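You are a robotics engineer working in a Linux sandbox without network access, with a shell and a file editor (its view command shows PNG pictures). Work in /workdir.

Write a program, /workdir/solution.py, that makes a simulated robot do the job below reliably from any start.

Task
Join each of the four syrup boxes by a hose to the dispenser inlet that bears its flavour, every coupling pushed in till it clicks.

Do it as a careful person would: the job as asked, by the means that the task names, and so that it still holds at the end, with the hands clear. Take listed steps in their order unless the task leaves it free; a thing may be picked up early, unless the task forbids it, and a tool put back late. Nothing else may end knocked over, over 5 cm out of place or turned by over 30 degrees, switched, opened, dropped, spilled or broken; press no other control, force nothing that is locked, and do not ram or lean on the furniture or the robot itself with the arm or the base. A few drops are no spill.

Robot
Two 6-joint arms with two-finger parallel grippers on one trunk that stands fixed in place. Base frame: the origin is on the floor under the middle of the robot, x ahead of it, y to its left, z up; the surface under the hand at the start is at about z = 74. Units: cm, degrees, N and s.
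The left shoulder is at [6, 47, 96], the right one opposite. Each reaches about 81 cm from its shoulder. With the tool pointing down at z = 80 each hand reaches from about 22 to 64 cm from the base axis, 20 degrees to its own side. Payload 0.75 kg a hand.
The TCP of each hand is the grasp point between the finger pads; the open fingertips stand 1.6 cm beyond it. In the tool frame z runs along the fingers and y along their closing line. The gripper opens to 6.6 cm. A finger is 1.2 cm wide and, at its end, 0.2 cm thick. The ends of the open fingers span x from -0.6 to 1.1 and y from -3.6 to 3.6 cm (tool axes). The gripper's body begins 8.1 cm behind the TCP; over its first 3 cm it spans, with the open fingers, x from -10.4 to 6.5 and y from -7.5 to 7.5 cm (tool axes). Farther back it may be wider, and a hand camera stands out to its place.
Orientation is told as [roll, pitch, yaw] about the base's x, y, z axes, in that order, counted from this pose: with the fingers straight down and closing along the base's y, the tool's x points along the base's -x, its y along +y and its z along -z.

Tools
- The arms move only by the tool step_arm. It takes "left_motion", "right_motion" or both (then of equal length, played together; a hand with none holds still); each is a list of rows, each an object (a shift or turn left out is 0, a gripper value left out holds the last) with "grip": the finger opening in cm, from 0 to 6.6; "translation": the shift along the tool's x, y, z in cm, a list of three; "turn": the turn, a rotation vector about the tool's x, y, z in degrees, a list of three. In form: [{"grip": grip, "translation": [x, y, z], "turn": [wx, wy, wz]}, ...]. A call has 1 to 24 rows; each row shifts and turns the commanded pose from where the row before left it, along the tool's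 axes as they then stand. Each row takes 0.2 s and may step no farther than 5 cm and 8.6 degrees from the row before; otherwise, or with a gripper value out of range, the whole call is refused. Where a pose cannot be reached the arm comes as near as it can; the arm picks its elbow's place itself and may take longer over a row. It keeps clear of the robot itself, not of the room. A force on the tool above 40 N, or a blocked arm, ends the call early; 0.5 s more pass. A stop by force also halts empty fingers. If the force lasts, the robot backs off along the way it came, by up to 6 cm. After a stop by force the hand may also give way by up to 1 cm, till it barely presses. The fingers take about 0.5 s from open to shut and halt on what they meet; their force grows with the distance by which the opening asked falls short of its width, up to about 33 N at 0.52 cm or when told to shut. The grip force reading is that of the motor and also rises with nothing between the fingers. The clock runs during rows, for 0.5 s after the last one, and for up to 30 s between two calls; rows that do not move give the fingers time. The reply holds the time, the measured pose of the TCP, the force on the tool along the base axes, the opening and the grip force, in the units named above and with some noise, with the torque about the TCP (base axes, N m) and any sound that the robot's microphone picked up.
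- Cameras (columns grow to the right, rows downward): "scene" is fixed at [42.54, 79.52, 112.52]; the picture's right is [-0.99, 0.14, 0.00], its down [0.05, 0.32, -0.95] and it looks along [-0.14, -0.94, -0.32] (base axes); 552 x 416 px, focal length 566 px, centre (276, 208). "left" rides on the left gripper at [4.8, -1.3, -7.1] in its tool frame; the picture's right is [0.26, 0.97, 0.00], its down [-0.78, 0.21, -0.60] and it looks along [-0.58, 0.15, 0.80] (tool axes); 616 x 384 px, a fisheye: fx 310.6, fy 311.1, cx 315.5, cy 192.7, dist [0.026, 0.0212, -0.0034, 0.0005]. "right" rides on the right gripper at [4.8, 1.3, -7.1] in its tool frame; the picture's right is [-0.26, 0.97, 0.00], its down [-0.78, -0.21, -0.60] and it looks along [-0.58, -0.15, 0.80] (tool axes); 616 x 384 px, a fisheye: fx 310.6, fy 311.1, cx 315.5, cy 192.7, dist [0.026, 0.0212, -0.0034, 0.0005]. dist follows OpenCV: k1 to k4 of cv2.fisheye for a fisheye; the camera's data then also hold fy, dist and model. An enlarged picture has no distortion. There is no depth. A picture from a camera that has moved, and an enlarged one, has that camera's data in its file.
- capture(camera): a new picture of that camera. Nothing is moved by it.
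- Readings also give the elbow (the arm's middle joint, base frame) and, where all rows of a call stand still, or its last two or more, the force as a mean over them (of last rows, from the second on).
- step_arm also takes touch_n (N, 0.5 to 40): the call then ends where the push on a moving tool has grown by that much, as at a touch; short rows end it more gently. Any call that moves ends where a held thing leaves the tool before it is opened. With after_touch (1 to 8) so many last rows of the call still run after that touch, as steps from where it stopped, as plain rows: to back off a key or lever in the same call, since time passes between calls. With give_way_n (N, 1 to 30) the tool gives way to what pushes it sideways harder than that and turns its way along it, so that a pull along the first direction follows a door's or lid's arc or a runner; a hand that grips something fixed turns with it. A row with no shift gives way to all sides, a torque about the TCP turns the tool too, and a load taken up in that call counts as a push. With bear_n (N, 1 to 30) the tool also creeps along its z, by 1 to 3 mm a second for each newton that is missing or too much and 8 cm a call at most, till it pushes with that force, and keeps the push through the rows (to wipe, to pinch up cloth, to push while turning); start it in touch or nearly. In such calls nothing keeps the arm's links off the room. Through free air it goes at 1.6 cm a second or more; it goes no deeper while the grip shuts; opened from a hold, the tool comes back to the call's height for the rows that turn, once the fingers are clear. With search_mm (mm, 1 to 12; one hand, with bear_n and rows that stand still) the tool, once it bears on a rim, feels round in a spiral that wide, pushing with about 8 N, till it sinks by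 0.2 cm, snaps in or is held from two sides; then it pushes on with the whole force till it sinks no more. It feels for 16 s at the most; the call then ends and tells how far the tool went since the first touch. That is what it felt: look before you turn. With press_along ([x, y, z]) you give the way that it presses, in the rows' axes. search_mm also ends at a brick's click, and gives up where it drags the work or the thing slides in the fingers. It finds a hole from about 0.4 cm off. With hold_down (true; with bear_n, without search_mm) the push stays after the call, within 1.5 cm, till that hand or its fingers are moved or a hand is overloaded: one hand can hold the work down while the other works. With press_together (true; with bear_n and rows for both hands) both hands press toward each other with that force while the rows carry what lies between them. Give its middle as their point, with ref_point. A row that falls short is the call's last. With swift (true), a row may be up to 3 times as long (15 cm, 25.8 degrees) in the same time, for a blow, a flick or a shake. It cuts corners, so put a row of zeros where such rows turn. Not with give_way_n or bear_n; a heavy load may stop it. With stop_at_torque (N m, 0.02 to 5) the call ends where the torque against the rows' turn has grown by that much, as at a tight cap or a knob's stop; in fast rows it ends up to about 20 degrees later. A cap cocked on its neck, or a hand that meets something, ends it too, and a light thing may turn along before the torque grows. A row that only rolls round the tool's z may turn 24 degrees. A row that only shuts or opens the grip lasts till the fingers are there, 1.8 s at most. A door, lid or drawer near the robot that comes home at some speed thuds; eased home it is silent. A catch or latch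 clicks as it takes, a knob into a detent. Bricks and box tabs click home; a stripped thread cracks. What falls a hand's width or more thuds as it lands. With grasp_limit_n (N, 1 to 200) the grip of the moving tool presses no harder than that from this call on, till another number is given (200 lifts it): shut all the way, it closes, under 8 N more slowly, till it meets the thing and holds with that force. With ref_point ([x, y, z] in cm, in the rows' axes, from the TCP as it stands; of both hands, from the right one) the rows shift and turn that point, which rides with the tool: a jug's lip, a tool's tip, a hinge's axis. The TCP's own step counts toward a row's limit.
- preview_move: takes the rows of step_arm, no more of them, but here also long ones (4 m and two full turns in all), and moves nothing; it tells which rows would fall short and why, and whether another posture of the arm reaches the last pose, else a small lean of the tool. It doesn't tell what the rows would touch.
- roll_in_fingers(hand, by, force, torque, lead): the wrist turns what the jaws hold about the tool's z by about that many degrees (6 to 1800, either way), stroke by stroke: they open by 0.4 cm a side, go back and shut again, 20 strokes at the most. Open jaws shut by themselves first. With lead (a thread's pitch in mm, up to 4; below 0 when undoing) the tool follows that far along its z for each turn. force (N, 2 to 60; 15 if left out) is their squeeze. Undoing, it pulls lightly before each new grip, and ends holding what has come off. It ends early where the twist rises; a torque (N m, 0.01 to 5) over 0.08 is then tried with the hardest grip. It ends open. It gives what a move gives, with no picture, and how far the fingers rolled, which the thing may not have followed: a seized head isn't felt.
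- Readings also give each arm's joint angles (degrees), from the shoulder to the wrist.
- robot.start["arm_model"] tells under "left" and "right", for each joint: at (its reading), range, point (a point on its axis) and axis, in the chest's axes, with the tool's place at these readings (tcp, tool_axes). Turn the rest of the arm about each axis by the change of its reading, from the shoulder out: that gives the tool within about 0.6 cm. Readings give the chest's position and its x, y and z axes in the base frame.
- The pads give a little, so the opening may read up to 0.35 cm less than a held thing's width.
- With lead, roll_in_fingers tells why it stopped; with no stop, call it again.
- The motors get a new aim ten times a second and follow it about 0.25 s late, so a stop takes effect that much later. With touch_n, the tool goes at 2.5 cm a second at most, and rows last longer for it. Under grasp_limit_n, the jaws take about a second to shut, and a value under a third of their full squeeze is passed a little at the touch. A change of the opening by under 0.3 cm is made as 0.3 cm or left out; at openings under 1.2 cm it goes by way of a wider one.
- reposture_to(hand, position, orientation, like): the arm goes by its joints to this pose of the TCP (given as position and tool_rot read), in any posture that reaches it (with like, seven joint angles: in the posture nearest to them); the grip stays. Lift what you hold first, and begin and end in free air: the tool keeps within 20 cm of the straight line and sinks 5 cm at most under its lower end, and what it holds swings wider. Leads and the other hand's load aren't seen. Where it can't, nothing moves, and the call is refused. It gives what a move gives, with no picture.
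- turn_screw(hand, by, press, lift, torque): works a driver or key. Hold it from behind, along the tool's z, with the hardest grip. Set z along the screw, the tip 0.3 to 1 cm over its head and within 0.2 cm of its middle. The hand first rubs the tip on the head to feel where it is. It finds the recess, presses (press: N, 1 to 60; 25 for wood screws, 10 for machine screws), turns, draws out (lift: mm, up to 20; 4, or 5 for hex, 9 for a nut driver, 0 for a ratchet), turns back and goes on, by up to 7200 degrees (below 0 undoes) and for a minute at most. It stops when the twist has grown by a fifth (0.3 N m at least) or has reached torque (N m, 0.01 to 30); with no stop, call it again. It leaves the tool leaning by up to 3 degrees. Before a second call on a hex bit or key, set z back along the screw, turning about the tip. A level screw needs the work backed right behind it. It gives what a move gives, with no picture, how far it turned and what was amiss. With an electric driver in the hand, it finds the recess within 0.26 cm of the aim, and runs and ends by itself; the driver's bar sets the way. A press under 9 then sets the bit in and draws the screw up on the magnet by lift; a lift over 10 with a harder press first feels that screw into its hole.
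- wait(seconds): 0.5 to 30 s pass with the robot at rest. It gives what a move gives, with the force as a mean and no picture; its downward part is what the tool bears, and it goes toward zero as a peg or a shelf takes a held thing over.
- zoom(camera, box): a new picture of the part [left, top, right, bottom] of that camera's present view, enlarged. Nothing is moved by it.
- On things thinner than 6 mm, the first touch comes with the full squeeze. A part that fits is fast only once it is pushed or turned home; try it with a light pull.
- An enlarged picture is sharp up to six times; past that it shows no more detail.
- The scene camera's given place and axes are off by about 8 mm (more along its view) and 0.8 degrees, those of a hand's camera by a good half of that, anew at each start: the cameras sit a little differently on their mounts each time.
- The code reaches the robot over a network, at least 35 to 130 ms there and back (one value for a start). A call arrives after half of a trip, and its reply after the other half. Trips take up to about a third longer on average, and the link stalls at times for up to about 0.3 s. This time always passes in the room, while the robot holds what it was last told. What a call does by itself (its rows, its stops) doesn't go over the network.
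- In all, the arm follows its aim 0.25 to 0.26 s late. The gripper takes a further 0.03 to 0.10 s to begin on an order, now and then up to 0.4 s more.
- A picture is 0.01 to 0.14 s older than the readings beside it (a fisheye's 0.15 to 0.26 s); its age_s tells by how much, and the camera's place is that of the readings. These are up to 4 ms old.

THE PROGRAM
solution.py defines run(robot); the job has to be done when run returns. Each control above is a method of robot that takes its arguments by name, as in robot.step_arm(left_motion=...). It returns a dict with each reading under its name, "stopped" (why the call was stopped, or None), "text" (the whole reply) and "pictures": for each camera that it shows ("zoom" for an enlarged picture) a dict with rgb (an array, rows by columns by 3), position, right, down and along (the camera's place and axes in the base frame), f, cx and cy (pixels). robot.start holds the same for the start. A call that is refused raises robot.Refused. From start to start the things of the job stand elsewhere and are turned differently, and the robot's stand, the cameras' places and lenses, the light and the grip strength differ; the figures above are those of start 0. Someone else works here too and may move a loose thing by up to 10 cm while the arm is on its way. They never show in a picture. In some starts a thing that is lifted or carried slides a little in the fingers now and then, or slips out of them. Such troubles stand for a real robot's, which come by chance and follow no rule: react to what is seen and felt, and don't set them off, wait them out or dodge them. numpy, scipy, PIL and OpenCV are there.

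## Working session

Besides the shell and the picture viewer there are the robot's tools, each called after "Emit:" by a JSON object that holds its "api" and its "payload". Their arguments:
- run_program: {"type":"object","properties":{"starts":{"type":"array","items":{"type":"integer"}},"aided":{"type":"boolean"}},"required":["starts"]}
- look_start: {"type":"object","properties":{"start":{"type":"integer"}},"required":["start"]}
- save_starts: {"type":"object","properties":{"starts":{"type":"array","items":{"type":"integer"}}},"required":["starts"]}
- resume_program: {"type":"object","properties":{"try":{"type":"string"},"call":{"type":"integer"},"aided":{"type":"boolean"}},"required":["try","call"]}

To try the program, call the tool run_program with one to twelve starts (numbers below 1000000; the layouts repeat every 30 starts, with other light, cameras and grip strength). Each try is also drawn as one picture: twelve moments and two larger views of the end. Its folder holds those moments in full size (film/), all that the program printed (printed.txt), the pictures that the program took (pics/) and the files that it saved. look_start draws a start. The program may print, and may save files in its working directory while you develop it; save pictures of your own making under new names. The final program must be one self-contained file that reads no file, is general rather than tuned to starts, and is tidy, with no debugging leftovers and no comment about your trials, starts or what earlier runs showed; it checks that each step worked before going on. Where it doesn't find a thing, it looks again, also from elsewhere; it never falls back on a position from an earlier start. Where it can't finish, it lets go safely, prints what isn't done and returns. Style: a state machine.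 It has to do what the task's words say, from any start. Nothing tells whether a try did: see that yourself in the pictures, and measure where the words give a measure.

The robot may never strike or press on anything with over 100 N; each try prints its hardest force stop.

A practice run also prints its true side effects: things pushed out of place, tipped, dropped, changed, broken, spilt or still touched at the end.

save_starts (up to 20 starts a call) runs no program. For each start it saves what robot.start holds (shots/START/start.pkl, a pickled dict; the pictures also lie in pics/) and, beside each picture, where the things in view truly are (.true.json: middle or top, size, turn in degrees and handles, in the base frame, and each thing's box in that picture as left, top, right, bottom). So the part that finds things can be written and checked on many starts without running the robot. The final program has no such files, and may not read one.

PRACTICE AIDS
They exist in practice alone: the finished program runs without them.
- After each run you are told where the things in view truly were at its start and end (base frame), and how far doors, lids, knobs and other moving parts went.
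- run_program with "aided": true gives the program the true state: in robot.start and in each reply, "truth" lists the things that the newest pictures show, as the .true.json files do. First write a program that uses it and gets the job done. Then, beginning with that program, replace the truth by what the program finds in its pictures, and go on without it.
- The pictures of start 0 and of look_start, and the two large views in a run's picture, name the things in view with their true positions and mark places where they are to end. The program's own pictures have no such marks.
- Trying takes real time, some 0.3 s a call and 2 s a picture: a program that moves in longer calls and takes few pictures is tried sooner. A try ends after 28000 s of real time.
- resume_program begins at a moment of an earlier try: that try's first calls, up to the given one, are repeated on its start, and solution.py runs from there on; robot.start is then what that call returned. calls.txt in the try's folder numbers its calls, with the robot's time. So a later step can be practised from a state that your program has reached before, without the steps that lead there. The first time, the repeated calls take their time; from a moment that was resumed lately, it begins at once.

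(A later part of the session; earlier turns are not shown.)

```bash
cd /workdir; cat dev/parts/d_map*
```

```text
# ------------------------------------------------------------------ a map of the hoses

def join_views(pictures):
    """Turns pictures taken from one spot so that each agrees with the one before."""
    finder, matcher = cv2.SIFT_create(contrastThreshold=0.02), cv2.BFMatcher(crossCheck=True)
    features = [finder.detectAndCompute(picture.rgb, picture.clear.astype('u1')) for picture in pictures]
    for i in range(1, len(pictures)):
        (known_points, known), (new_points, new) = features[i - 1], features[i]
        if min(len(known_points), len(new_points)) < 10:
            continue
        pairs = np.array([(known_points[match.queryIdx].pt, new_points[match.trainIdx].pt)
                          for match in matcher.match(known, new)]) + 0.5
        wanted = unit(pictures[i - 1].point(pairs[:, 0], TABLE + 2) - pictures[i].eye)
        seen = pictures[i].ray(pairs[:, 1])
        correction, over_table = np.eye(3), wanted[:, 0] > -0.1
        for tolerance in np.radians([7, 3, 1.5, 0.7, 0.35]):
            agree = over_table & (np.linalg.norm(seen @ correction.T - wanted, axis=1) < tolerance)
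            if agree.sum() >= 6:
                correction = Rotation.align_vectors(wanted[agree], seen[agree])[0].as_matrix()
        pictures[i].axes = pictures[i].axes @ correction.T


def disc(diameter):
    return cv2.getStructuringElement(cv2.MORPH_ELLIPSE, (int(diameter) | 1,) * 2)


class Map:
    """A level plane as the pictures show it, between two corners; columns run along x and rows along y."""
    CELL = 0.2

    def __init__(self, pictures, low, high, height):
        self.low, self.height = np.array(low[:2]), height
        size = ((np.array(high[:2]) - self.low) / self.CELL).astype(int)
        self.points = self.point(np.indices(size).T + 0.5)
        total, weights = 0, 1e-9
        for picture in pictures:
            pixels = picture.project(self.points)
            weight = sample(cv2.distanceTransform(picture.clear.astype('u1'), cv2.DIST_L2, 3), pixels) ** 4
            total, weights = total + weight[..., None] * sample(picture.rgb, pixels), weights + weight
        self.clear = weights > 0.5
        nearest = ndimage.distance_transform_edt(~self.clear, return_distances=False, return_indices=True)
        self.log = np.log(total / weights[..., None] + 15).astype('f4')[tuple(nearest)]

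    def point(self, cells):
        return np.concatenate([self.low + self.CELL * cells, np.full(cells[..., :1].shape, self.height)], -1)

    def value(self, image, points):
        cells = (points[..., :2] - self.low) / self.CELL
        return sample(image, cells.reshape(-1, cells.shape[-2], 2)).reshape(points.shape[:-1] + image.shape[2:])


def front_direction(area, flavour, socket):
    """The axis of a socket, from the level edges of the coloured label above it."""
    likeness = cv2.GaussianBlur(colour_likeness(area, flavour), (0, 0), 1.5)
    dy, dx = np.gradient(likeness)
    near = (np.abs(area.points - socket - [8, 0, 0]) < [5.5, 12, 1]).all(2)
    slants = np.degrees(np.arctan(dy[near] / (dx[near] + 1e-9)))
    votes, edges = np.histogram(slants, 71, (-35.5, 35.5), weights=np.hypot(dx, dy)[near] ** 2)
    return heading(np.radians(edges[ndimage.gaussian_filter1d(votes, 2).argmax()] + 0.5))


def front_spots(area):
    """The coloured spots on a map at the sockets' height that have no other, such as a label's, in front of them."""
    spots = [(flavour, area.point(spot)) for flavour in FLAVOURS for spot in colour_spots(area, flavour, 1 / area.CELL, 0.11)]
    return [(flavour, point) for flavour, point in spots
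            if not any(point[0] - other[0] > max(2, 0.6 * abs(point[1] - other[1])) for _, other in spots)]


def find_sockets(area):
    """The spouts of the boxes and the inlets that the map shows, by flavour and kind."""
    spots, sockets = front_spots(area), {}
    for flavour, point in spots:
        in_row = any(name != flavour and 3.5 < np.linalg.norm(other - point) < 7 for name, other in spots)
        sockets.setdefault((flavour, 'inlet' if in_row else 'box'), point)
    row = sorted((point for (_, kind), point in sockets.items() if kind == 'inlet'), key=lambda point: point[1])
    if len(row) < 3:
        raise Setback('the inlets are not in sight')
    for (flavour, kind), point in sockets.items():
        axis = front_direction(area, flavour, point) if kind == 'box' else unit(np.cross(row[-1] - row[0], UP))
        sockets[flavour, kind] = Line(point - SOCKET.middle * axis, axis)
    return sockets


def track_sockets(area, known):
    """The known sockets where the map shows them, and the keys of those it does show; the others shift with the rest."""
    spots = front_spots(area)
    shifts = {key: [point - line.at(SOCKET.middle) for flavour, point in spots if flavour == key[0]] for key, line in known.items()}
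    small = [shift for options in shifts.values() for shift in options if np.linalg.norm(shift) < 7]
    if len(small) < 2:
        raise Setback('the sockets are not in sight')
    common = np.median(small, 0)
    sockets, seen = {}, set()
    for key, line in known.items():
        # A box may have been moved aside; a spot that lies farther back is its label.
        near = [shift for shift in shifts[key] if np.linalg.norm(shift - common) < (12 if key[1] == 'box' else 2.5)
                and (shift - common)[0] < 3]
        sockets[key] = line.shifted(min(near, key=lambda shift: shift[0] + 0.3 * np.linalg.norm(shift - common), default=common))
        seen.update([key] if near else [])
    return sockets, seen


class Hose(NamedTuple):
    """A way that a hose may run, in steps of 1 cm, from one coupling to the other."""
    start: Line
    path: np.ndarray
    end: Line
    cost: float

    def dearer(self, by):
        return self._replace(cost=self.cost + by)


class Front(NamedTuple):
    """The ends of the cheapest ways of one length along a hose, and which ends of the front before they go on from."""
    points: np.ndarray
    angles: np.ndarray
    costs: np.ndarray
    parents: np.ndarray


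def path_through(fronts, index):
    """The way that leads to this end of the last front."""
    path = []
    for front in fronts[::-1]:
        path.append(front.points[index])
        index = front.parents[index]
    return np.array(path[::-1])


class HoseMap(Map):
    """Where the white hoses and their couplings lie."""
    ANGLES = np.radians(np.arange(0, 360, 7.5))
    BENDS = np.radians([-30, -23, -17, -12, -7, -3, 0, 3, 7, 12, 17, 23, 30])
    BEAM = 2500

    def __init__(self, pictures, low, high):
        super().__init__(pictures, low, high, TABLE + 0.7)
        self.eye = pictures[-1].eye
        grey = cv2.GaussianBlur(self.log.min(2), (0, 0), 0.5)
        ground = cv2.morphologyEx(cv2.medianBlur(grey, 5), cv2.MORPH_CLOSE, disc(0.6 / self.CELL))
        lighter = grey - cv2.morphologyEx(ground, cv2.MORPH_OPEN, disc(4.4 / self.CELL))
        contrast = np.maximum(cv2.GaussianBlur(cv2.dilate(lighter, disc(2.6 / self.CELL)), (0, 0), 3), 0.45)
        self.white = np.clip(2 * lighter / contrast - 0.5, 0, 1) * self.clear
        xx, xy, yy = (-6 * ndimage.gaussian_filter(grey, 1.3, order=order) / contrast for order in ((0, 2), (1, 1), (2, 0)))
        self.ridges = np.dstack([(xx + yy) / 2, (yy - xx) / 2, -xy])
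        self.beige = cv2.medianBlur(255 * (self.log[..., 0] - self.log[..., 2] > 0.2).astype('u1'), 25) > 0
        self.room = self.CELL * ndimage.distance_transform_edt(self.clear & (self.white < 0.6)).astype('f4')
        self.taken, self.toll = 0 * self.white, 1.5 * (1 - self.white)

    @cached_property
    def coupling_scores(self):
        return np.array([self.coupling_score(angle) for angle in self.ANGLES])

    def mark_taken(self, paths):
        """Marks the ways of hoses that are done with, which later traces will shun."""
        for path in paths:
            cv2.polylines(self.taken, [((path[:, :2] - self.low) / self.CELL).astype('i4')], False, 1, round(1.2 / self.CELL))
        self.toll += 0.7 * self.taken

    def image_of(self, point):
        """Where a raised point shows on the map."""
        return self.eye + (point - self.eye) * (self.eye[2] - self.height) / (self.eye[2] - point[2])

    def sector(self, angles):
        return np.round(angles / self.ANGLES[1]).astype(int) % len(self.ANGLES)

    def coupling_score(self, angle):
        """For each cell, how much it looks like the middle of a coupling whose hose leaves at this angle."""
        offsets = (np.indices((55, 55)).T - 27) * self.CELL
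        along, aside = offsets @ heading(angle)[:2], np.abs(offsets @ heading(angle + np.pi / 2)[:2])
        kernel = 0
        for first, last, inner, outer, weight in COUPLING_ZONES:
            zone = np.clip(np.min([along - first, last - along, aside - inner, outer - aside], 0) / self.CELL + 0.5, 0, 1)
            kernel = kernel + weight * zone / zone.sum()
        return cv2.filter2D(self.white, -1, kernel.astype('f4')) - 0.3 - 0.4 * self.beige

    def score(self, coupling):
        """How much the map looks like this coupling."""
        sector = self.sector(np.arctan2(*coupling.axis[1::-1]))
        return self.value(self.coupling_scores[sector], coupling.at(COUPLING.middle)[None, None]).item()

    def share(self, image, stretch):
        """The mean of an image along a straight stretch of hose."""
        cells = stretch.at(COUPLING.middle) + grid(np.linspace(-2, 2, 9), [-0.3, 0, 0.3], [0]) @ axes_along(stretch.axis)
        return self.value(image, cells[None]).mean()

    def crowding(self, middles, axes):
        """How near to other hoses couplings would lie at these places."""
        bodies = middles[:, None] + np.arange(-3, 4)[:, None] * axes[:, None]
        return (2.5 - np.minimum(self.value(self.room, bodies), 2.5)).mean(1) ** 2

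    def couplings(self, least):
        """The couplings with at least this score, the clearest first."""
        best = self.coupling_scores.max(0)
        peaks = [tuple(peak) for peak in np.argwhere((best > least) & (best == cv2.dilate(best, disc(2.6 / self.CELL))))]
        return [lying(self.points[peak], heading(self.ANGLES[self.coupling_scores[(..., *peak)].argmax()]))
                for peak in sorted(peaks, key=lambda peak: -best[peak])]

    def trace(self, coupling, count):
        """A beam search along the white ridges from a coupling's rear: its front after each of so many steps of 1 cm."""
        aside, bend = grid(np.arange(-1.2, 1.3, 0.2), np.radians([-15, 0, 15])).T
        points = self.image_of(coupling.at(COUPLING_LENGTH)) + aside[:, None] * axes_along(coupling.axis)[1]
        angles, costs, fronts = np.arctan2(*coupling.axis[1::-1]) + bend, aside ** 2, []
        # A hose has straight legs and a bend in its middle.
        for stiffness in np.interp(np.abs(np.arange(count) - HOSE_LENGTH / 2), [BEND_HALF, BEND_HALF + 4], [SOFT, STIFF]):
            angles = angles[:, None] + self.BENDS
            ahead, left = np.cos(angles), np.sin(angles)
            ways = np.dstack([ahead, left, 0 * angles])
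            points = points[:, None] + ways
            mean, cosine, sine = np.moveaxis(self.value(self.ridges, points), -1, 0)
            ridge = np.clip(0.5 * mean + 1.5 * (cosine * (ahead ** 2 - left ** 2) + sine * 2 * ahead * left), 0, 1)
            toll = (self.value(self.toll, points) + self.value(self.toll, points - ways / 2)) / 2
            costs = (costs[:, None] + toll + 0.8 - ridge + stiffness * self.BENDS ** 2).ravel()
            order = np.argsort(costs)[:5 * self.BEAM]
            points, angles = points.reshape(-1, 3)[order], angles.ravel()[order]
            states = np.round(points[:, :2] / 0.3) @ [1e6, 1e3] + self.sector(angles)
            kept = np.sort(np.unique(states, return_index=True)[1])[:self.BEAM]
            points, angles, costs = points[kept], angles[kept], costs[order[kept]]
            fronts.append(Front(points, angles, costs, order[kept] // len(self.BENDS)))
        return fronts

    def follow(self, coupling, edge):
        """The likely ways of the hose that leaves this coupling; one may hang over the table's edge, one may end unseen."""
        rear = coupling.at(COUPLING_LENGTH)
        length = HOSE_LENGTH + 0.7 * (rear - self.image_of(rear)) @ coupling.axis
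        fronts, arrivals, hanging, blind = self.trace(coupling, int(length) + 7), [], [], []
        for count, (points, angles, costs, _) in enumerate(fronts, 1):
            ways = np.c_[np.cos(angles), np.sin(angles), 0 * angles]
            for i in np.flatnonzero((points[:, 0] < edge - 1.5) & (ways[:, 0] < -0.5) & (count < length))[:1]:
                hanging.append((costs[i] + HANGING, count, i, lying(points[i] - (length + 3 - count) * X, X)))
            if count > length - 7:
                middles = points + (COUPLING_LENGTH - COUPLING.middle) * ways
                columns, rows = np.clip((middles[:, :2] - self.low) / self.CELL, 0, np.array(self.white.shape[::-1]) - 1).astype(int).T
                scores = self.coupling_scores[self.sector(angles + np.pi), rows, columns]
                totals = costs + UNLIKENESS * (1 - np.maximum(scores, 0)) + 0.15 * (count - length) ** 2
                arrivals += [(totals[i], count, i, lying(middles[i], -ways[i])) for i in np.flatnonzero(scores > 0.35)[:150]]
                blind += [(totals[i], count, i, lying(middles[i], -ways[i])) for i in [totals.argmin()]]
        hoses = []
        for total, count, index, end in sorted(arrivals + sorted(hanging)[:1] + sorted(blind)[:1], key=lambda arrival: arrival[0]):
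            if len(hoses) < 6 and not any(same_coupling(end, hose.end) for hose in hoses):
                hoses.append(Hose(coupling, path_through(fronts[:count], index), end, total))
        return hoses

    def offset_from(self, earlier, point):
        """How far the surroundings of a point of an earlier map lie off on this one, and how alike they look."""
        reach = 5.6
        around = (np.indices(np.array(self.white.shape[::-1]) + 2 * round(reach / self.CELL)).T + 0.5) - reach / self.CELL
        now, fits = cv2.GaussianBlur(self.white, (0, 0), 2), []
        for angle in np.radians([-8, -4, 0, 4, 8]):
            points = point + (self.point(around) - point) @ turn(angle * UP)
            before = cv2.GaussianBlur(earlier.value(earlier.white, points), (0, 0), 2)
            likeness = np.nan_to_num(cv2.matchTemplate(before, now, cv2.TM_CCOEFF_NORMED, mask=self.clear.astype('f4')))
            offsets = reach - self.CELL * np.indices(likeness.shape[::-1]).T
            likeness -= 0.003 * (offsets ** 2).sum(2)
            fits.append((likeness.max(), *offsets.reshape(-1, 2)[likeness.argmax()]))
        likeness, *offset = max(fits)
        return np.array([*offset, 0]), likeness


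def lying(middle, axis):
    return Line(np.r_[middle[:2], TABLE + 0.9] - COUPLING.middle * axis, axis)


def untraced(coupling):
    """The first stretch of a coupling's hose, taken to be straight."""
    return Hose(coupling, coupling.at(COUPLING_LENGTH + np.arange(6, 0, -1)[:, None]), coupling, UNTRACED)


def same_coupling(a, b):
    along, aside, _ = axes_along(a.axis) @ (a.at(COUPLING.middle) - b.at(COUPLING.middle))
    return abs(along) < 3 and abs(aside) < 1.2 and a.axis @ b.axis > 0.7


HOSE_LENGTH = 54
BEND_HALF, SOFT, STIFF = 7, 4, 30
# What it costs to take for a coupling something wholly unlike one, to do without seeing one, and without a traced way.
UNLIKENESS, HANGING, UNTRACED = 14, 17, 32
# Around a coupling's middle: from, to (toward the hose), inner, outer (to either side), weight of whiteness there.
COUPLING_ZONES = [(-1.3, 1.3, -1, 0.4, 0.3), (-1.3, 1.3, 0.4, 0.8, 0.7), (-1.3, 1.3, 1.25, 1.7, -0.4),
                  (-2.9, -2.1, -1, 1.0, -0.5), (-4.4, -3.4, -1, 0.7, -0.2), (1.9, 3.2, 0.6, 1.0, -0.6), (3, 5, -1, 0.3, 0.3)]
```

```bash
cd /workdir; cat dev/parts/e_plan*
```

```text
# ------------------------------------------------------------------ the survey of one side of the table

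def plugged_in(socket):
    """The coupling that sits home in a socket."""
    return Line(socket.at(STEM_LENGTH), -socket.axis)


def middle_of_inlets(sockets):
    return np.mean([line.origin for (_, kind), line in sockets.items() if kind == 'inlet'], 0)


def look_over(arm, middle, attempt):
    """Pictures of the arm's side of the table, all from one spot; each attempt has another."""
    x, y, z = [(31, 19, 109), (34, 24, 108), (28, 15, 107), (28, 24, 110)][attempt % 4]
    spot, pictures = np.array([x, middle + y * arm.side, z]), []
    for pitch in np.radians([-31, -17, -3, 11, 25]):
        axes = turn(-pitch * Y) @ hand_axes(heading(np.radians(-15 * arm.side)), 0)
        arm.travel(Pose(spot - axes @ arm.camera, axes), grip=6.6)
        if not arm.calibrated:
            arm.calibrate_camera()
        pictures.append(arm.picture())
    join_views(pictures)
    return pictures


def socket_map(pictures):
    middle = pictures[0].eye[1]
    return Map(pictures, (35, middle - 46), (72, middle + 46), SOCKET_HEIGHT)


class Survey:
    """The sockets and hoses on one side of the table, from pictures that are turned by a `correction` first."""

    def __init__(self, side, pictures, correction, sockets, plugged):
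        self.side, self.pictures, self.sockets, self.keys = side, pictures, sockets, set(plugged)
        self.correction = np.eye(3)
        self.read(correction)

    def read(self, correction):
        self.correction = correction @ self.correction
        for picture in self.pictures:
            picture.axes = picture.axes @ correction.T
        self.sockets, self.seen = track_sockets(socket_map(self.pictures), self.sockets)
        self.dispenser = middle_of_inlets(self.sockets)
        middle = self.dispenser + [-15, 18 * self.side, 0]
        self.map = HoseMap(self.pictures, middle - [27, 42, 0], middle + [27, 42, 0])
        self.edge, self.traced = self.table_edge(), {}
        self.plugged = {key: plugged_in(self.sockets[key]) for key in self.keys}
        self.obstacles = Obstacles(self.sockets, self.plugged)
        self.map.mark_taken([self.half_from(key) for key in self.keys if self.is_joined(key[0]) and self.in_view(key)])
        self.loose = [coupling for coupling in self.map.couplings(0.42) if self.is_loose(coupling)]
        self.plain = [(coupling, self.certainty(coupling)) for coupling in self.own() if self.certainty(coupling) > 0]

    def amend(self, surveyed, found):
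        """Turns the pictures so that a point lies where the hand has found it."""
        self.read(turn_between(unit(surveyed - self.map.eye), unit(np.r_[found[:2], surveyed[2]] - self.map.eye)))

    def is_joined(self, flavour):
        return {(flavour, 'box'), (flavour, 'inlet')} <= self.keys

    def in_view(self, key):
        return abs(self.sockets[key].origin - self.map.eye)[1] < 32

    def half_from(self, key):
        """The half of a joined hose that leaves this socket. The two halves form a V."""
        ends = np.array([self.plugged[key[0], kind].at(COUPLING_LENGTH) for kind in ('box', 'inlet')])
        bend = ends.mean(0) - np.sqrt(max(0, HOSE_LENGTH ** 2 - np.linalg.norm(ends[0] - ends[1]) ** 2)) / 2 * X
        fronts = self.map.trace(self.plugged[key], HOSE_LENGTH // 2 + 1)
        return path_through(fronts, np.argmin(fronts[-1].costs + 0.05 * ((fronts[-1].points - bend) ** 2 @ LEVEL)))

    def table_edge(self):
        """How far ahead of the robot the table begins."""
        colour = self.map.log - self.map.log[..., 1:2] * [1, 0.85, 1]
        table = np.median(colour[np.abs(self.map.points[..., 0] - self.dispenser[0] + 12) < 8], 0)
        share = (np.linalg.norm(colour - table, axis=2) < 0.15).mean(0)
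        return self.map.points[0, np.argmax(share > 0.35), 0]

    def is_loose(self, coupling, beside=None):
        """Whether something that looks like a coupling lies on the table and is none of the plugged ones.

        It may lie right under the plugged one that is named `beside`.
        """
        middle = coupling.at(COUPLING.middle)
        for other in self.plugged.values():
            along, aside, _ = axes_along(other.axis) @ (middle - self.map.image_of(other.at(COUPLING.middle)))
            in_line = abs(along) < 5 and abs(aside) < 2 and abs(coupling.axis @ other.axis) > 0.8
            if other is not beside and (in_line or np.hypot(along, aside) < 1.5):
                return False
        if self.certainty(coupling) == 0 and self.map.share(self.map.taken, coupling) > 0.6:
            return False
        return self.edge - 2 < middle[0] < self.dispenser[0] + 4

    def empty_sockets(self):
        """The sockets that should hold a coupling but plainly do not."""
        def bare(coupling):
            cells = self.map.image_of(coupling.at(COUPLING.middle)) + grid([-0.5, 0, 0.5], [-0.5, 0, 0.5], [0])[None]
            return self.map.value(self.map.white + ~self.map.clear, cells).max() < 0.15
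        return {key for key in self.seen & self.keys if abs(self.sockets[key].origin - self.map.eye)[1] < 24 and bare(self.plugged[key])}

    def certainty(self, coupling):
        """From 0 for what may as well be a crossing of hoses, to 1 for what surely is a coupling."""
        return np.clip((self.map.score(coupling) - 0.6) / 0.3, 0, 1)

    def own(self, hint=None):
        """The likeliest loose couplings that belong to this side, which those do that are near the hint."""
        alone = sum(self.outward(self.sockets[key].origin) < 0 for key in self.keys if key[1] == 'box') >= 2
        return [coupling for coupling in self.loose if self.outward(coupling.at(8)) > 0
                or (alone and self.certainty(coupling) > 0.3) or (hint and distance(hint.place, coupling) < 7)][:12]

    def hoses_from(self, coupling):
        key = coupling.origin.tobytes()
        if key not in self.traced:
            self.traced[key] = [hose for hose in self.map.follow(coupling, self.edge)
                                if self.is_loose(hose.end, coupling) or hose.path[-1, 0] < self.edge]
        return list(self.traced[key])

    def exposure(self, places):
        """How far places lie within the strip where a coupling may slip off the table or out of the hands' reach."""
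        return np.maximum(0, max(self.edge + 6, Arm.TRUNK_FRONT + 11) - places[..., 0])

    def overhangs(self, hose):
        """Whether so much of a loose hose lies beyond the table's edge that a touch may send it down."""
        return self.certainty(hose.end) > 0.3 and (hose.path[:, 0] < self.edge - 0.5).sum() > 8

    def is_parked(self, hose):
        """Whether a loose hose lies outside the plugged ones, and far enough ahead to stay on the table when carried."""
        return self.outward(hose.path).min() > 25 and hose.path[:, 0].mean() > self.edge + 8

    def outward(self, points):
        """How far points lie out from the middle of the dispenser, toward this side."""
        return self.side * (points[..., 1] - self.dispenser[1])

    def unlikeness(self, coupling):
        return UNLIKENESS * (1 - self.map.score(coupling))

    def first_ends(self, spare_hose):
        """The hoses whose ends may go to a box, the best first.

        Of two hoses the front one goes first, since the rear one's other end would be pushed off the table. Of a hose's
        ends the one goes first from which it will curve toward the inlets without a loop.
        """
        ends = []
        for coupling in self.own():
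            stub = untraced(coupling)
            hose = min(self.hoses_from(coupling) + [stub._replace(path=stub.path[::-1])], key=lambda hose: hose.cost)
            steps = np.diff(hose.path, axis=0)
            curve = self.side * np.cross(steps[:-1], steps[1:])[:, 2].sum()
            cost = (1 - 0.7 * self.certainty(coupling)) * (hose.cost + self.unlikeness(coupling)) + 4 * np.clip(1 - curve, 0, 2)
            cost += spare_hose * max(0, self.dispenser[0] - 8 - coupling.origin[0])
            ends.append(Hose(hose.end, hose.path[::-1], coupling, cost))
        return best_for_each_end(ends)[:4]

    def left_over(self, *used):
        """What it costs to leave the other plain couplings of this side unaccounted for."""
        return 12 * sum(certainty for coupling, certainty in self.plain if not any(same_coupling(coupling, end) for end in used))

    def second_hoses(self, hose):
        """The ways that another, loose hose may run besides this one."""
        return [way.dearer(self.unlikeness(way.start) + 0.5 * (cdist(way.path, hose.path).min(1) < 0.6).sum()
                           + self.left_over(hose.end, way.start, way.end))
                for coupling in self.own() for way in self.hoses_from(coupling)
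                if not (same_coupling(way.start, hose.end) or same_coupling(way.end, hose.end))]

    def far_ends(self, key, hint, spare_hose):
        """The ways that the hose may run that is plugged in here, the likeliest first.

        A way costs what it costs by itself, plus the best account of the couplings that are then left over.
        """
        ends = []
        for hose in self.hoses_from(self.plugged[key]) + [untraced(end).dearer(self.unlikeness(end)) for end in self.own(hint)]:
            accounts = [way.cost for way in self.second_hoses(hose)] if spare_hose else []
            hose = hose.dearer(min(accounts + [UNTRACED * spare_hose + self.left_over(hose.end)]))
            hose = hose._replace(end=next((coupling for coupling in self.loose if same_coupling(coupling, hose.end)), hose.end))
            ends.append(hose.dearer(-hint.weight * np.exp(-(distance(hint.place, hose.end) / 6) ** 2) if hint else 0))
        return best_for_each_end(ends)


def best_for_each_end(hoses):
    hoses = sorted(hoses, key=lambda hose: hose.cost)
    return [hose for i, hose in enumerate(hoses) if not any(same_coupling(hose.end, other.end) for other in hoses[:i])]


class Hint(NamedTuple):
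    """Where the free end of a hose was last known to lie, and how much that counts."""
    place: Line
    weight: float


def distance(a, b):
    """How far two couplings lie apart."""
    return np.linalg.norm((a.at(COUPLING.middle) - b.at(COUPLING.middle))[:2])


# ------------------------------------------------------------------ room for the hand

def hand_points(opening):
    """Points all over the hand and between its fingers, in the tool's axes."""
    fingers = [(x, side * (opening / 2 + y), z) for share in np.linspace(0, 1, 9) for side in (1, 0, -1)
               for x, y, z in [(-0.2 - 2.1 * share, 0.2 + 2.8 * share, 1.67 - 7.2 * share),
                               (0.8 + 1.9 * share, 0.2 + 2.8 * share, 1.67 - 7.2 * share)]]
    return np.concatenate([fingers, HAND_BODY])


class Obstacles:
    """The boxes, the dispenser, the sockets and the plugged hoses' ends, as upright blocks along the sockets' axes."""
    # From, to (along the axis), half the width, and the height of the top above the table.
    SPOUT, PLUG = (0, SOCKET_LENGTH, 1.4, 5.7), (STEM_LENGTH - COUPLING_LENGTH - 5, 0, 0.9, 5.1)
    BODIES = {'box': [(SOCKET_LENGTH, 24, 5.5, 11.5)], 'inlet': [(SOCKET_LENGTH, 24, 4, 8.5), (7, 24, 4, 30)]}

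    def __init__(self, sockets, plugged):
        blocks = [(key, size) for key in sockets for size in [self.SPOUT] + self.BODIES[key[1]] + [self.PLUG] * (key in plugged)]
        self.spouts = [key if size is self.SPOUT else None for key, size in blocks]
        self.first, self.last, self.half_width, self.top = np.array([size for _, size in blocks]).T
        self.frames = np.array([axes_along(sockets[key].axis)[:2] for key, _ in blocks])
        self.origins = np.array([sockets[key].origin for key, _ in blocks])

    def clearance(self, points, but=None):
        """The least distance of the points from the blocks; the spout `but` does not count."""
        along, aside = np.einsum('pbk,bik->ipb', points[:, None] - self.origins, self.frames)
        beyond = np.array([np.maximum(self.first - along, along - self.last), np.abs(aside) - self.half_width,
                           points[:, 2:] - TABLE - self.top])
        distances = np.linalg.norm(np.maximum(beyond, 0), axis=0) + np.minimum(beyond.max(0), 0)
        return distances[:, [but is None or key != but for key in self.spouts]].min()

    def hand_clearance(self, pose, opening, but=None):
        return self.clearance(pose.to_base(hand_points(opening)), but)


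# ------------------------------------------------------------------ planning

class Grasp(NamedTuple):
    """How the fingers take a lying coupling: `place` cm from its tip, facing its tip or else `backward`.

    A stretch of hose is taken like a coupling that would lie in its place.
    """
    place: float = 3.3
    tilt: float = 25
    roll: float = 0
    opening: float = 3.4
    backward: bool = False
    on_hose: bool = False
    deeper: float = 0

    def upward(self, coupling):
        return -hand_axes(coupling.axis if self.backward else -coupling.axis, 0, self.roll)[:, 2]

    def pose(self, coupling):
        """Where the TCP is when the lower fingertip just reaches the surface that the coupling lies on."""
        tilt, roll = np.radians([self.tilt, self.roll])
        height = 1.67 * np.cos(tilt) + 0.3 * np.sin(tilt) + 0.5 * abs(np.sin(tilt))
        height += ((self.opening / 2 + 0.2) * abs(np.sin(roll)) - 0.9) / np.cos(roll) - self.deeper
        return Pose(coupling.at(self.place) + height * self.upward(coupling),
                    hand_axes(coupling.axis if self.backward else -coupling.axis, self.tilt, self.roll))

    def clutter(self, area, coupling):
        """How white the map is where the fingertips come down."""
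        ahead = 0.012 * self.tilt * (1 if self.backward else -1)
        length, inner = (1.8, 0.95) if self.on_hose else (0.8, 1.45)
        lengths, widths = np.linspace(-length, length, 5) + self.place + ahead, np.linspace(inner, self.opening / 2 + 0.6, 4)
        zones = [coupling.origin + grid(lengths, side * widths, [0]) @ axes_along(coupling.axis) for side in (1, -1)]
        # Fingers that are hardly open wedge themselves in beside the coupling.
        return area.value(area.white, np.array(zones)).mean(1).sum() * (3 if self.on_hose else 0.5 if self.opening < 2.3 else 1)

    def awkwardness(self):
        if self.on_hose:
            return self.tilt / 20 + (self.roll / 8) ** 2 + 3.4 - self.opening
        return (2 * abs(self.place - 3.3) ** 0.5 + abs(self.tilt - 25) / 15 + (self.roll / 11) ** 2
                + 2.5 * (3.4 - self.opening) + 2 * self.backward)


ROLLS = (0, 10, -10, 18, -18)
PLUGGING_GRASPS = [Grasp(*values) for values in itertools.product((3.3, 2.9, 3.9), (25, 35), ROLLS, (3.4, 2.7, 2.2))]
SHIFTING_GRASPS = [Grasp(*values) for values in itertools.product((3.3, 2.2, 4.1), (25, 0), ROLLS, (3.4, 2.7, 2.2), (False, True))]
SHIFTING_GRASPS += [Grasp(3.3, tilt, roll, 2.5) for tilt in (25, 0) for roll in (27, -27)]
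TUGGING_GRASPS = [Grasp(3.1, *values, True) for values in itertools.product((0, 20), (0, 10, -10), (3, 2.2), (False, True))]
TWIST = 8


def backed_off(pose, distance):
    return pose.shifted(pose.axes @ [0.2 * distance, 0, -distance])


def best_grasp(arm, survey, coupling, grasps, failures):
    """The cost and the best of these grasps, or None; those like one that has failed here cost more."""
    failed = [grasp for place, grasp in failures if distance(place, coupling) < 3]
    costs = [grasp.awkwardness() + 10 * grasp.clutter(survey.map, coupling)
             + sum(3 + 2 * (grasp.place == other.place) + 2 * (grasp.opening == other.opening) for other in failed) for grasp in grasps]
    best = None
    for cost, grasp in sorted(zip(costs, grasps)):
        if best and cost > best[0]:
            break
        pose = grasp.pose(coupling)
        poses = [pose, backed_off(pose, 5), backed_off(pose, 5).raised_to(CARRY_HEIGHT)]
        if all(arm.reaches(each, spare=1.5) for each in poses):
            clearance = min(survey.obstacles.hand_clearance(each, grasp.opening) for each in poses)
            cost += 2 * max(0, 2 - clearance) ** 2
            if clearance > 0.4 and (best is None or cost < best[0]):
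                best = cost, grasp
    return best


def tilt_of(held):
    """By how many degrees the hand leans back when the coupling that it holds is level."""
    return np.degrees(np.arctan2(-held.axis[2], held.axis[0]))


def plugging_pose(held, socket, gap, roll):
    """The pose that puts the tip of a coupling, held as given, `gap` before a socket."""
    axes = hand_axes(socket.axis, tilt_of(held), roll)
    axes = turn_between(axes @ -held.axis, socket.axis) @ axes
    return Pose(socket.at(-gap) - axes @ held.origin, axes)


def plugging_roll(arm, survey, key, socket, held, spare):
    """The cost and the best roll of the hand for plugging, or None. `socket` is where the arm will find the socket."""
    options = []
    for roll in np.arange(-20, 36, 2.5) * -arm.side:
        twists = [plugging_pose(held, socket, -STEM_LENGTH - 0.4, roll + twist) for twist in (TWIST, -TWIST)]
        if all(arm.reaches(pose, spare) for pose in twists + [plugging_pose(held, socket, 5, roll)]):
            surveyed = [plugging_pose(held, survey.sockets[key], -STEM_LENGTH, roll + twist) for twist in (TWIST, -TWIST)]
            clearance = min(survey.obstacles.hand_clearance(pose, 2.2, but=key) for pose in surveyed)
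            stretch = max(map(arm.stretch, twists))
            cost = (roll / 18) ** 2 + 2 * max(0, 1.5 - clearance) ** 2 + 0.1 * max(0, stretch + 4 - arm.REACH) ** 2
            options += [(cost, roll)] * int(clearance > 0.3 * spare - 0.3)
    return min(options, default=None)


def nominal_hold(tilt):
    coupling = Line(np.zeros(3), -X)
    return coupling.to_tool(Grasp(tilt=tilt).pose(coupling))


def resting_places(survey, taker, spare, before, anchor):
    """Where a coupling may be laid down, the best first and with the cost of each: in the open, away from where it
    lay `before`, and where `taker` reaches it with some to `spare`.

    A hose that is let go takes the shape of a V. Its ends point away from the V's bend, which should stay on the table.
    `anchor` is the coupling at the far end of the hose, if that is plugged in.
    """
    leg = 0.48 * HOSE_LENGTH
    rears = grid(np.arange(survey.edge + 5, survey.dispenser[0] - 10, 1.2),
                 survey.dispenser[1] + survey.side * np.arange(-18, 50, 1.2), [TABLE + 0.9])
    start = (before if anchor is None else anchor).at(COUPLING_LENGTH) * LEVEL + (TABLE + 0.9) * UP
    bends = start + leg * unit((before if anchor is None else anchor).axis * LEVEL)
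    for _ in range(30):
        bends = bends if anchor is None else start + leg * unit(bends - start)
        bends = rears + leg * unit(bends - rears)
    axes = unit(bends - rears)
    middles = rears - (COUPLING_LENGTH - COUPLING.middle) * axes
    costs = 1.2 * survey.map.crowding(middles, axes) + 0.3 * np.maximum(0, survey.edge - bends[:, 0]) ** 2
    costs += 0.1 * np.abs(np.linalg.norm((middles - before.at(COUPLING.middle)) * LEVEL, axis=1) - 8)
    costs += 2 * survey.exposure(middles - X)
    if anchor is not None:
        costs += np.maximum(0, np.linalg.norm(rears - start, axis=1) - 1.6 * leg) ** 2
    # A coupling that is let go swings a little; the hand may lean toward its shoulder.
    wrists = [[middles + along * swung + aside * np.cross(UP, swung) + above * UP
               for roll in (15, -15) for along, aside, above in [Grasp(roll=roll).pose(lying(0 * X, X)).to_base(taker.wrist) - TABLE * UP]]
              for swung in (axes @ turn(swing * UP) for swing in np.radians([-15, 15]))]
    stretches = np.linalg.norm(wrists - taker.shoulder, axis=3).min(1).max(0)
    costs += 0.3 * np.maximum(0, stretches + spare - taker.REACH) ** 2
    return [(costs[i], lying(middles[i], axes[i])) for i in np.argsort(costs)]


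def can_lay(arm, survey, pose):
    return (arm.stretch(pose) < arm.REACH and all(arm.reaches(each, spare=1) for each in (pose, pose.raised_to(CARRY_HEIGHT + 2)))
            and survey.obstacles.hand_clearance(pose, 3.4) > 2.5)


def can_take_again(survey, place):
    return survey.obstacles.hand_clearance(Grasp().pose(place), 3.4) > 2.5


def best_laying(arm, survey, grasp, places):
    """The best of these places where the arm can lay down a coupling that it holds so, and the hand's pose there."""
    for cost, place in places:
        for roll in ROLLS if can_take_again(survey, place) else ():
            pose = grasp._replace(roll=roll, opening=2.7).pose(place)
            if can_lay(arm, survey, pose):
                note('  rest', cost, place, roll)
                return place, pose
    raise Setback('there is no place to lay the coupling down')


class Tug(NamedTuple):
    """A pull on a stretch of hose along a `way` of poses; the `hint` tells where that should bring a coupling that is sought."""
    cost: float
    arm: Arm
    stretch: Line
    grasp: Grasp
    way: list
    hint: Hint = None


def holds_on(path, indices, arm, survey, failures):
    """Yields where along a path, on which stretch, with which grasp and at what cost the arm can take hold of a hose."""
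    for i, backward in itertools.product(indices, (False, True)):
        stretch, area = lying(path[i], unit(path[i - 2] - path[i + 2])), survey.map
        if path[i, 0] > survey.edge and area.share(area.white, stretch) > 0.5 and area.share(area.taken, stretch) < 0.2:
            found = best_grasp(arm, survey, stretch, [grasp for grasp in TUGGING_GRASPS if grasp.backward == backward], failures)
            if found is not None:
                yield i, stretch, found[1], found[0] + 2 * max(0, survey.edge + 2 - path[i, 0])


def is_passable(arm, survey, poses):
    """Whether the hand can go from pose to pose without touching anything or spinning round."""
    return (all(arm.reaches(pose, spare=1) for pose in poses[1:])
            and np.abs(np.diff([arm.solve(pose) for pose in poses], axis=0)).max() < 2.4
            and min(survey.obstacles.hand_clearance(pose, 1) for pair in zip(poses, poses[1:]) for pose in arm.route(*pair)) > 0.4)


def fetches(hose, arm, survey, places, anchor, failures):
    """Yields ways to take a hose near its end, draw that out from under whatever hinders, and lay it at one of the places."""
    path = hose.path
    for i, stretch, grasp, cost in holds_on(path, range(len(path) - 3, 20, -2), arm, survey, failures):
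        start, free = grasp.pose(stretch), len(path) - i
        behind, height = COUPLING_LENGTH - COUPLING.middle + min(free, 14), min(4 + 0.7 * free, 20)
        drawn_back = [pose for pose in (start.shifted(back * stretch.axis + 4 * UP) for back in (6, 2)) if arm.reaches(pose, spare=1)]
        slack = [(place_cost, place) for place_cost, place in places[::2] if anchor is None or 0.88 * i > np.linalg.norm(
            place.at(COUPLING.middle + behind) + height * UP - anchor.at(COUPLING_LENGTH))]
        for place_cost, place in slack[:100]:
            end = grasp._replace(roll=0).pose(place.shifted(behind * place.axis))
            way = drawn_back[:1] + [end.shifted(height * UP - 0.3 * behind * place.axis), end.shifted(0.5 * UP)]
            if can_lay(arm, survey, end) and can_take_again(survey, place) and is_passable(arm, survey, [start] + way):
                yield Tug(hose.cost + cost + place_cost + 0.4 * free, arm, stretch, grasp, way, Hint(place, 3))
                break


def drags(hose, others, arm, survey, failures, forward):
    """Yields ways to drag a loose hose outward, bend first, so that it lies as a U with its ends inward.

    It is brought `forward`, or else only clear of the table's edge. The fingers take a leg of the U, since they would
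    flatten the bend, and keep away from the `others`, which are points.
    """
    path, inward = hose.path * LEVEL, -survey.side * Y
    apex = np.linalg.norm(path - (path[0] + path[-1]) / 2, axis=1).argmax()
    legs = inward @ turn(np.radians(-15 * forward) * survey.side * UP)
    rotation = turn_between(unit(path.mean(0) - path[apex]), legs)
    goal = np.array([max(survey.edge + 6, Arm.TRUNK_FRONT + 8) + 4 * forward, survey.dispenser[1], 0]) - 57 * inward
    for i, stretch, grasp, cost in holds_on(path, range(3, len(path) - 3, 2), arm, survey, failures):
        for ahead in range(0, 12, 3):
            start = grasp.pose(stretch)
            end = start.turned(rotation, path[apex]).shifted(goal + ahead * X - path[apex])
            way = [start.shifted(2.5 * UP), end.shifted(8 * legs + 5 * UP), end.shifted(-2 * legs + 5 * UP), end.shifted(0.5 * UP)]
            if can_lay(arm, survey, end) and is_passable(arm, survey, [start] + way):
                cost += 0.4 * abs(abs(i - apex) - 8) + 0.5 * ahead + 0.5 * max(0, 22 - survey.outward(path[i]))
                cost += 2 * max(0, 4 - np.linalg.norm(others * LEVEL - path[i], axis=1).min(initial=4))
                yield Tug(cost, arm, stretch, grasp, way)
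                break


def cheapest(plans):
    return min(plans, key=lambda plan: plan[0], default=None)
```

```bash
cd /workdir; cat dev/parts/f_hand*
```

```text
# ------------------------------------------------------------------ handling a coupling

def hover(arm, goal, **options):
    """Goes to a pose by way of the height at which the hand clears the boxes."""
    above = goal.raised_to(CARRY_HEIGHT + 2)
    arm.follow(arm.route(arm.aim, above if arm.reaches(above) else goal) + [goal], **options)


def look_from_above(arm, survey, coupling, grasp):
    """How far off the survey this arm finds a coupling, when it looks from just above it."""
    middle, forward = coupling.at(COUPLING.middle), coupling.axis if grasp.backward else -coupling.axis
    for tilt, roll in sorted(itertools.product((0, 12, 25, 35), (0, 12, -12, 24, -24)), key=np.linalg.norm):
        axes = hand_axes(forward, tilt, roll)
        pose = Pose(middle - axes @ (arm.camera + [-8, 0, 22]), axes).raised_to(CARRY_HEIGHT + 1)
        if arm.reaches(pose, spare=1) and survey.obstacles.hand_clearance(pose, 6.6) > 2.5:
            break
    else:
        pose = backed_off(grasp.pose(coupling), 5).raised_to(CARRY_HEIGHT)
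    hover(arm, pose, grip=6.6)
    area = HoseMap([arm.picture()], middle - 10, middle + 10)
    offset, likeness = area.offset_from(survey.map, middle)
    note('  above', tilt, roll, offset, likeness)
    keep('above', area, coupling, offset)
    if likeness < 0.4:
        raise Setback('the hoses no longer lie as they did')
    return offset


class Covered(Setback):
    """A close look does not show a coupling in the open."""


def see_coupling(arm, guess, roughly):
    """A lying coupling, from a close look at where it is guessed to be, `roughly` or by an earlier look."""
    middle, level = guess.at(COUPLING.middle), unit(guess.axis * LEVEL)
    picture = arm.close_up(arm.picture(), middle, 5 if roughly else 4)
    picture.heighten_colours()
    flat, steep = (axes_near(level, (-12, -6, 0, 6, 12), pitches) for pitches in [(-12, -6, 0, 5, 10, 15), (-18, -8, 0, 12, 20, 28)])
    for sideways, deep, axes in [(1.8, 1.5, flat), (2.8, 2, steep)] if roughly else [(0.6, 0.5, [guess.axis]), (0.8, 1.5, flat)]:
        found, share = locate(picture, COUPLING, guess, shifts_in_view(picture, middle, sideways, deep), axes)
        note('  lying', found.origin - guess.origin, found.axis, share)
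        if share > 0.62 and found.at(COUPLING.middle)[2] < middle[2] + 2.3:
            return found
    raise Covered('the coupling does not lie open where it was')


def see_stretch(arm, guess, roughly):
    """Likewise a stretch of hose."""
    middle, left = guess.at(COUPLING.middle), axes_along(guess.axis)[1]
    area = HoseMap([arm.picture()], middle - 8, middle + 8)
    options = [lying(middle + aside * left, axis) for axis in axes_near(guess.axis, range(-12, 13, 4))
               for aside in np.linspace(-1, 1, 41) * (2 if roughly else 0.8)]
    found = max(options, key=lambda stretch: area.share(area.white, stretch) - 0.1 * distance(stretch, guess))
    note('  stretch', found.at(3.1) - middle, area.share(area.white, found))
    keep('above', area, found, 0)
    if area.share(area.white, found) < 0.5:
        raise Setback('the hose does not lie where it was')
    return found


def approach(arm, survey, coupling, grasp):
    """Brings the open fingers over a surveyed coupling; returns that as the hand finds it."""
    coupling = coupling.shifted(look_from_above(arm, survey, coupling, grasp))
    hover(arm, backed_off(grasp.pose(coupling), 5.5), grip=4.2)
    return (see_stretch if grasp.on_hose else see_coupling)(arm, coupling, roughly=True)


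def descend(arm, goal, upward, lowest):
    """Lowers the fingers in short steps until they touch something or are down; returns their height above the goal."""
    for _ in range(20):
        height = (arm.pose.position - goal.position) @ upward
        note('   down', arm.pose.position - goal.position, arm.force)
        if arm.force @ upward > 7:
            arm.follow([arm.aim.shifted(0.25 * upward)])
            break
        if height < lowest + 0.2:
            break
        arm.correct(goal.shifted(max(lowest, height - (0.55 if height > 0.6 else 0.25)) * upward))
    return height


def take(arm, coupling, grasp):
    """Grips a lying coupling from just above it; returns how it lies in the tool's axes."""
    arm.correct(backed_off(grasp.pose(coupling), 3.2))
    coupling = (see_stretch if grasp.on_hose else see_coupling)(arm, coupling, roughly=False)
    goal, upward = grasp.pose(coupling), grasp.upward(coupling)
    arm.correct(goal.shifted(2.4 * upward), grip=grasp.opening)
    # A hose is so thin that the fingertips have to touch the table.
    if descend(arm, goal, upward, -1.2 if grasp.on_hose else 0) > 0.75:
        raise Setback('a finger has come down on something')
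    arm.grip(0, grasp_limit_n=15 if grasp.on_hose else 200)
    if 1.3 < arm.opening < 1.6 and not grasp.on_hose:
        # Only the ends of the fingers hold the coupling, above its widest part.
        arm.grip(2.3)
        arm.follow([arm.aim.shifted(-0.6 * upward)])
        arm.grip(0)
    note('  opening', arm.opening)
    check_grip(arm, grasp)
    return coupling.to_tool(arm.pose)


def lift(arm, held, grasp):
    lifted = arm.aim.shifted(2 * UP)
    back = 2 * held.to_base(arm.pose).axis + UP
    arm.follow([lifted, lifted.shifted(back), backed_off(lifted, 5).raised_to(CARRY_HEIGHT)], step=2.5)
    check_grip(arm, grasp)


def pull(arm, tug):
    """Draws a gently gripped hose along, step by step. A hose that comes taut pries at the fingers; then the hand goes back."""
    offset = arm.aim.position - tug.grasp.pose(tug.stretch).position
    arm.follow([arm.aim.shifted(UP)], grasp_limit_n=GENTLE)
    note('  squeeze', arm.squeeze, arm.opening)
    poses, squeeze = [arm.aim], arm.squeeze
    for pose in tug.way:
        poses += arm.route(poses[-1], pose.shifted(offset))
    steps = [poses[0]]
    for pose in poses[1:]:
        steps += divided(steps[-1], pose, 0.5)
    steps = steps[::-4][::-1]
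    for count, step in enumerate(steps):
        way = unit(step.position - arm.aim.position + 1e-9)
        arm.follow([step], step=2.5)
        note('   down', arm.squeeze, arm.force @ way, arm.opening)
        if arm.squeeze > squeeze + 7 or arm.force @ way < -16:
            arm.follow(steps[count::-1][:6], step=2.5)
            raise Setback('the hose is caught')
        check_grip(arm, tug.grasp)
GENTLE = 3


def check_grip(arm, grasp):
    least, most = (0.25, 1.2) if grasp.on_hose else (1.45, 2.0)
    if not least < arm.opening < most:
        raise Setback('the fingers do not hold what they should')


def lay_down(arm, goal):
    hover(arm, goal.shifted(3 * UP), step=3)
    arm.correct(goal.shifted(1.5 * UP))
    arm.correct(goal.shifted(0.3 * UP))
    note('  laid', arm.pose.position - goal.position)


def let_go(arm):
    """Opens the fingers a little and draws them off upward."""
    arm.aim = arm.aim if np.linalg.norm(arm.aim.position - arm.pose.position) < 5 else arm.pose
    arm.grip(np.clip(arm.opening, 3.0, 6.6), grasp_limit_n=200)
    if arm.aim.position[2] < CARRY_HEIGHT:
        clear = backed_off(arm.aim, 5)
        arm.follow([clear, clear.raised_to(CARRY_HEIGHT + 2)], step=2.5)


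def see_held(arm, picture, held):
    """The coupling between the fingers, in the tool's axes; where it is not to be made out, it stays as it was `held`."""
    guess = held.to_base(arm.pose)
    coupling, share = refine(picture, COUPLING, guess)
    if share < 0.65:
        shifts = grid(np.arange(-1.4, 1.41, 0.1), np.arange(-0.4, 0.41, 0.1), np.arange(-0.9, 0.91, 0.15))
        pitched = [turn(np.radians(pitch) * arm.pose.axes[:, 1]) @ guess.axis for pitch in range(-30, 31, 5)]
        coupling, share = max((coupling, share), locate(picture, COUPLING, guess, shifts @ axes_along(guess.axis), pitched),
                              key=lambda fit: fit[1])
    coupling = coupling.to_tool(arm.pose)
    note('  held', coupling, share)
    between_fingers = abs(coupling.at(COUPLING.middle)[1]) < 0.35 and abs(coupling.axis[1]) < 0.2
    return coupling if share > LEAST_SHARE and between_fingers else held


def fingertip_view(arm, overview):
    return arm.close_up(overview, overview.eye + 10 * overview.ray((320, 175)), 3.8)


def search_socket(arm, overview, flavour, guess):
    """The socket of this flavour near the guess, as the overview shows it, or None."""
    middle = guess.at(SOCKET.middle)
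    spots = overview.point(np.reshape(colour_spots(overview, flavour, overview.pixels_per_cm(middle), 0.06), (-1, 2)), middle[2])
    for spot in sorted(spots, key=lambda spot: np.linalg.norm(spot - middle))[:2]:
        if np.linalg.norm(spot - middle) < 13:
            socket = fit_socket(arm.close_up(overview, spot, 3.5), flavour, spot, guess.axis, (-16, -8, 0, 8, 16), 2.5)
            note('  spot', spot - middle, socket)
            if socket is not None:
                return socket
    return None


def find_socket(arm, held, flavour, guess, roll):
    """Carries the coupling to above the socket and looks for it; returns the hold and the socket as seen from there."""
    axes = plugging_pose(held, guess, 0, roll).axes
    for sight in ((-4.5, -7, 20), (-4.5, 7, 20), (-10, -9, 24), (-2, 9, 24)):
        pose = Pose(guess.origin - axes @ (arm.camera + np.multiply(sight, [1, -arm.side, 1])), axes).raised_to(CARRY_HEIGHT)
        if arm.reaches(pose):
            arm.travel(pose, step=3.5)
            overview = arm.picture()
            socket = search_socket(arm, overview, flavour, guess)
            if socket is not None:
                return see_held(arm, fingertip_view(arm, overview), held), socket
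    raise Setback('the socket is not to be seen')


class Plugging:
    """Leads a held coupling into a socket by sight, and presses it home."""

    def __init__(self, arm, held, socket, flavour, roll):
        self.arm, self.held, self.socket, self.roll = arm, held, socket, roll
        self.lags, self.twist, self.inside = {}, 0, False
        front, middle = self.pose(4.5), socket.at(SOCKET.middle)
        # A finger may hide the socket.
        for aside in (1.2, 2.4, 0):
            arm.travel(front.shifted(front.axes @ [0, -aside * arm.side, 0] + 0.7 * UP), step=3)
            self.overview = arm.picture()
            self.socket = fit_socket(arm.close_up(self.overview, middle, 3.5), flavour, middle, socket.axis, range(-10, 11, 5), 1.5)
            if self.socket is not None:
                return
        raise Setback('the socket is lost from sight')

    def pose(self, gap, twist=0):
        return plugging_pose(self.held, self.socket, gap, self.roll + twist)

    def tip(self):
        """How deep the tip is in the socket, and how far off its axis."""
        depth, *aside = axes_along(self.socket.axis) @ (self.arm.pose.to_base(self.held.origin) - self.socket.origin)
        return depth, np.linalg.norm(aside)

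    def measure(self, settled):
        """Fits the coupling and, unless that hides it, the socket anew in one picture; a `settled` socket keeps its axis."""
        picture = fingertip_view(self.arm, self.overview)
        self.held = see_held(self.arm, picture, self.held)
        coupling = self.held.to_base(self.arm.pose)
        options = dict(fixed_axis=settled, covered=lambda points: COUPLING.hides(coupling, picture.eye, points))
        fit = refine(picture, SOCKET, self.socket, **options)
        if 0 < fit[1] < 0.7:
            shifts = shifts_in_view(picture, self.socket.at(SOCKET.middle), 0.8, 0.5)
            axes = axes_near(self.socket.axis, (0,) if settled else (-5, 0, 5))
            fit = max(fit, locate(picture, SOCKET, self.socket, shifts, axes, **options), key=lambda fit: fit[1])
        if fit[1] > LEAST_SHARE:
            self.socket = fit[0]
        note('  socket', *fit, 'tip', *self.tip(), np.degrees(axes_along(self.socket.axis) @ -coupling.axis)[1:])

    def rehearse(self):
        """Twists to and fro in free air, to learn how the joints lag either way."""
        for twist in (-TWIST, TWIST, -TWIST):
            self.arm.follow([self.pose(3, twist)], step=3)
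            self.lags[twist] = self.arm.lag()
        self.arm.follow([self.pose(3)], step=3)

    def line_up(self):
        for gap in (2.4, 1.7, 1.1, 0.5, 0.35, 0.25):
            self.arm.correct(self.pose(gap))
            self.measure(settled=gap < 1.5)
            if gap < 1 and self.tip()[1] < 0.1:
                return

    def enter(self):
        """Pushes straight on from before the mouth; returns whether the tip has gone in."""
        arm = self.arm
        arm.correct(self.pose(0.05))
        lag, axis = arm.lag(), self.socket.axis
        for force in (3, 6, 9, 12, 15, 18):
            pose = self.pose(-np.clip(self.tip()[0] + 0.15, 0, STEM_LENGTH))
            arm.follow([arm.pressing(pose, lag, force * axis, self.socket.origin)], step=3)
            note('   straight', force, *self.tip(), np.array(arm.reply[arm.name + '_force']))
            if self.tip()[0] > 0.7 or self.tip()[1] > 0.5:
                break
        self.measure(settled=True)
        return self.tip()[0] > 0.3 and self.tip()[1] < 0.25

    def strokes(self, forces):
        """Presses with these forces in turn while twisting to and fro, which eases the seal; yields after each stroke."""
        arm = self.arm
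        for force, twist in itertools.product(forces, (TWIST, -TWIST, TWIST, -TWIST)):
            gap = -min(self.tip()[0], STEM_LENGTH + 0.3)
            arm.follow([arm.pressing(self.pose(gap, angle), self.lags[twist], force * self.socket.axis, self.socket.origin)
                        for angle in np.linspace(self.twist, twist, 5)], step=3)
            self.twist = twist
            note('   stroke', force, twist, *self.tip(), np.array(arm.reply[arm.name + '_force']), arm.clicks)
            yield

    def ease_off(self):
        arm = self.arm
        arm.follow([arm.pressing(arm.pose, np.mean(list(self.lags.values()), 0), np.zeros(3), self.socket.origin)], step=3)

    def press_home(self):
        """Returns whether the coupling has clicked home; if not, it is out of the socket again."""
        clicks = self.arm.clicks
        self.inside = self.inside or self.enter()
        if self.inside and self.arm.clicks == clicks:
            for _ in self.strokes((12, 14, 16, 18, 20, 22, 24)):
                if self.arm.clicks > clicks or self.tip()[1] > 0.7:
                    break
        if self.arm.clicks > clicks:
            self.ease_off()
            return True
        self.draw_out()
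        return False

    def draw_out(self):
        if self.tip()[0] > 0.3 and not any(self.tip()[0] < 0 for _ in self.strokes((-6, -10, -14, -17, -20))):
            self.ease_off()
            self.inside = True
            raise Setback('the coupling neither clicks nor comes out')
        self.inside = False
        self.arm.follow([self.pose(1.5, self.twist), self.pose(3)], step=2)
        self.twist = 0

    def take_again(self):
        """Lets go of the coupling, which sticks half way in the socket, and grips it anew."""
        arm, grasp = self.arm, Grasp(tilt=np.clip(tilt_of(self.held), 25, 35), roll=self.roll, opening=2.7)
        coupling = Line(self.socket.at(0.8), -self.socket.axis)
        let_go(arm)
        hover(arm, backed_off(grasp.pose(coupling), 5.5), grip=4.2)
        self.inside = False
        coupling = see_coupling(arm, coupling, roughly=True)
        self.held, self.inside, self.twist = take(arm, coupling, grasp._replace(deeper=0.5)), True, 0
        self.socket = self.socket.shifted(self.held.to_base(arm.pose).at(0.8) - self.socket.origin)
        self.measure(settled=True)
```

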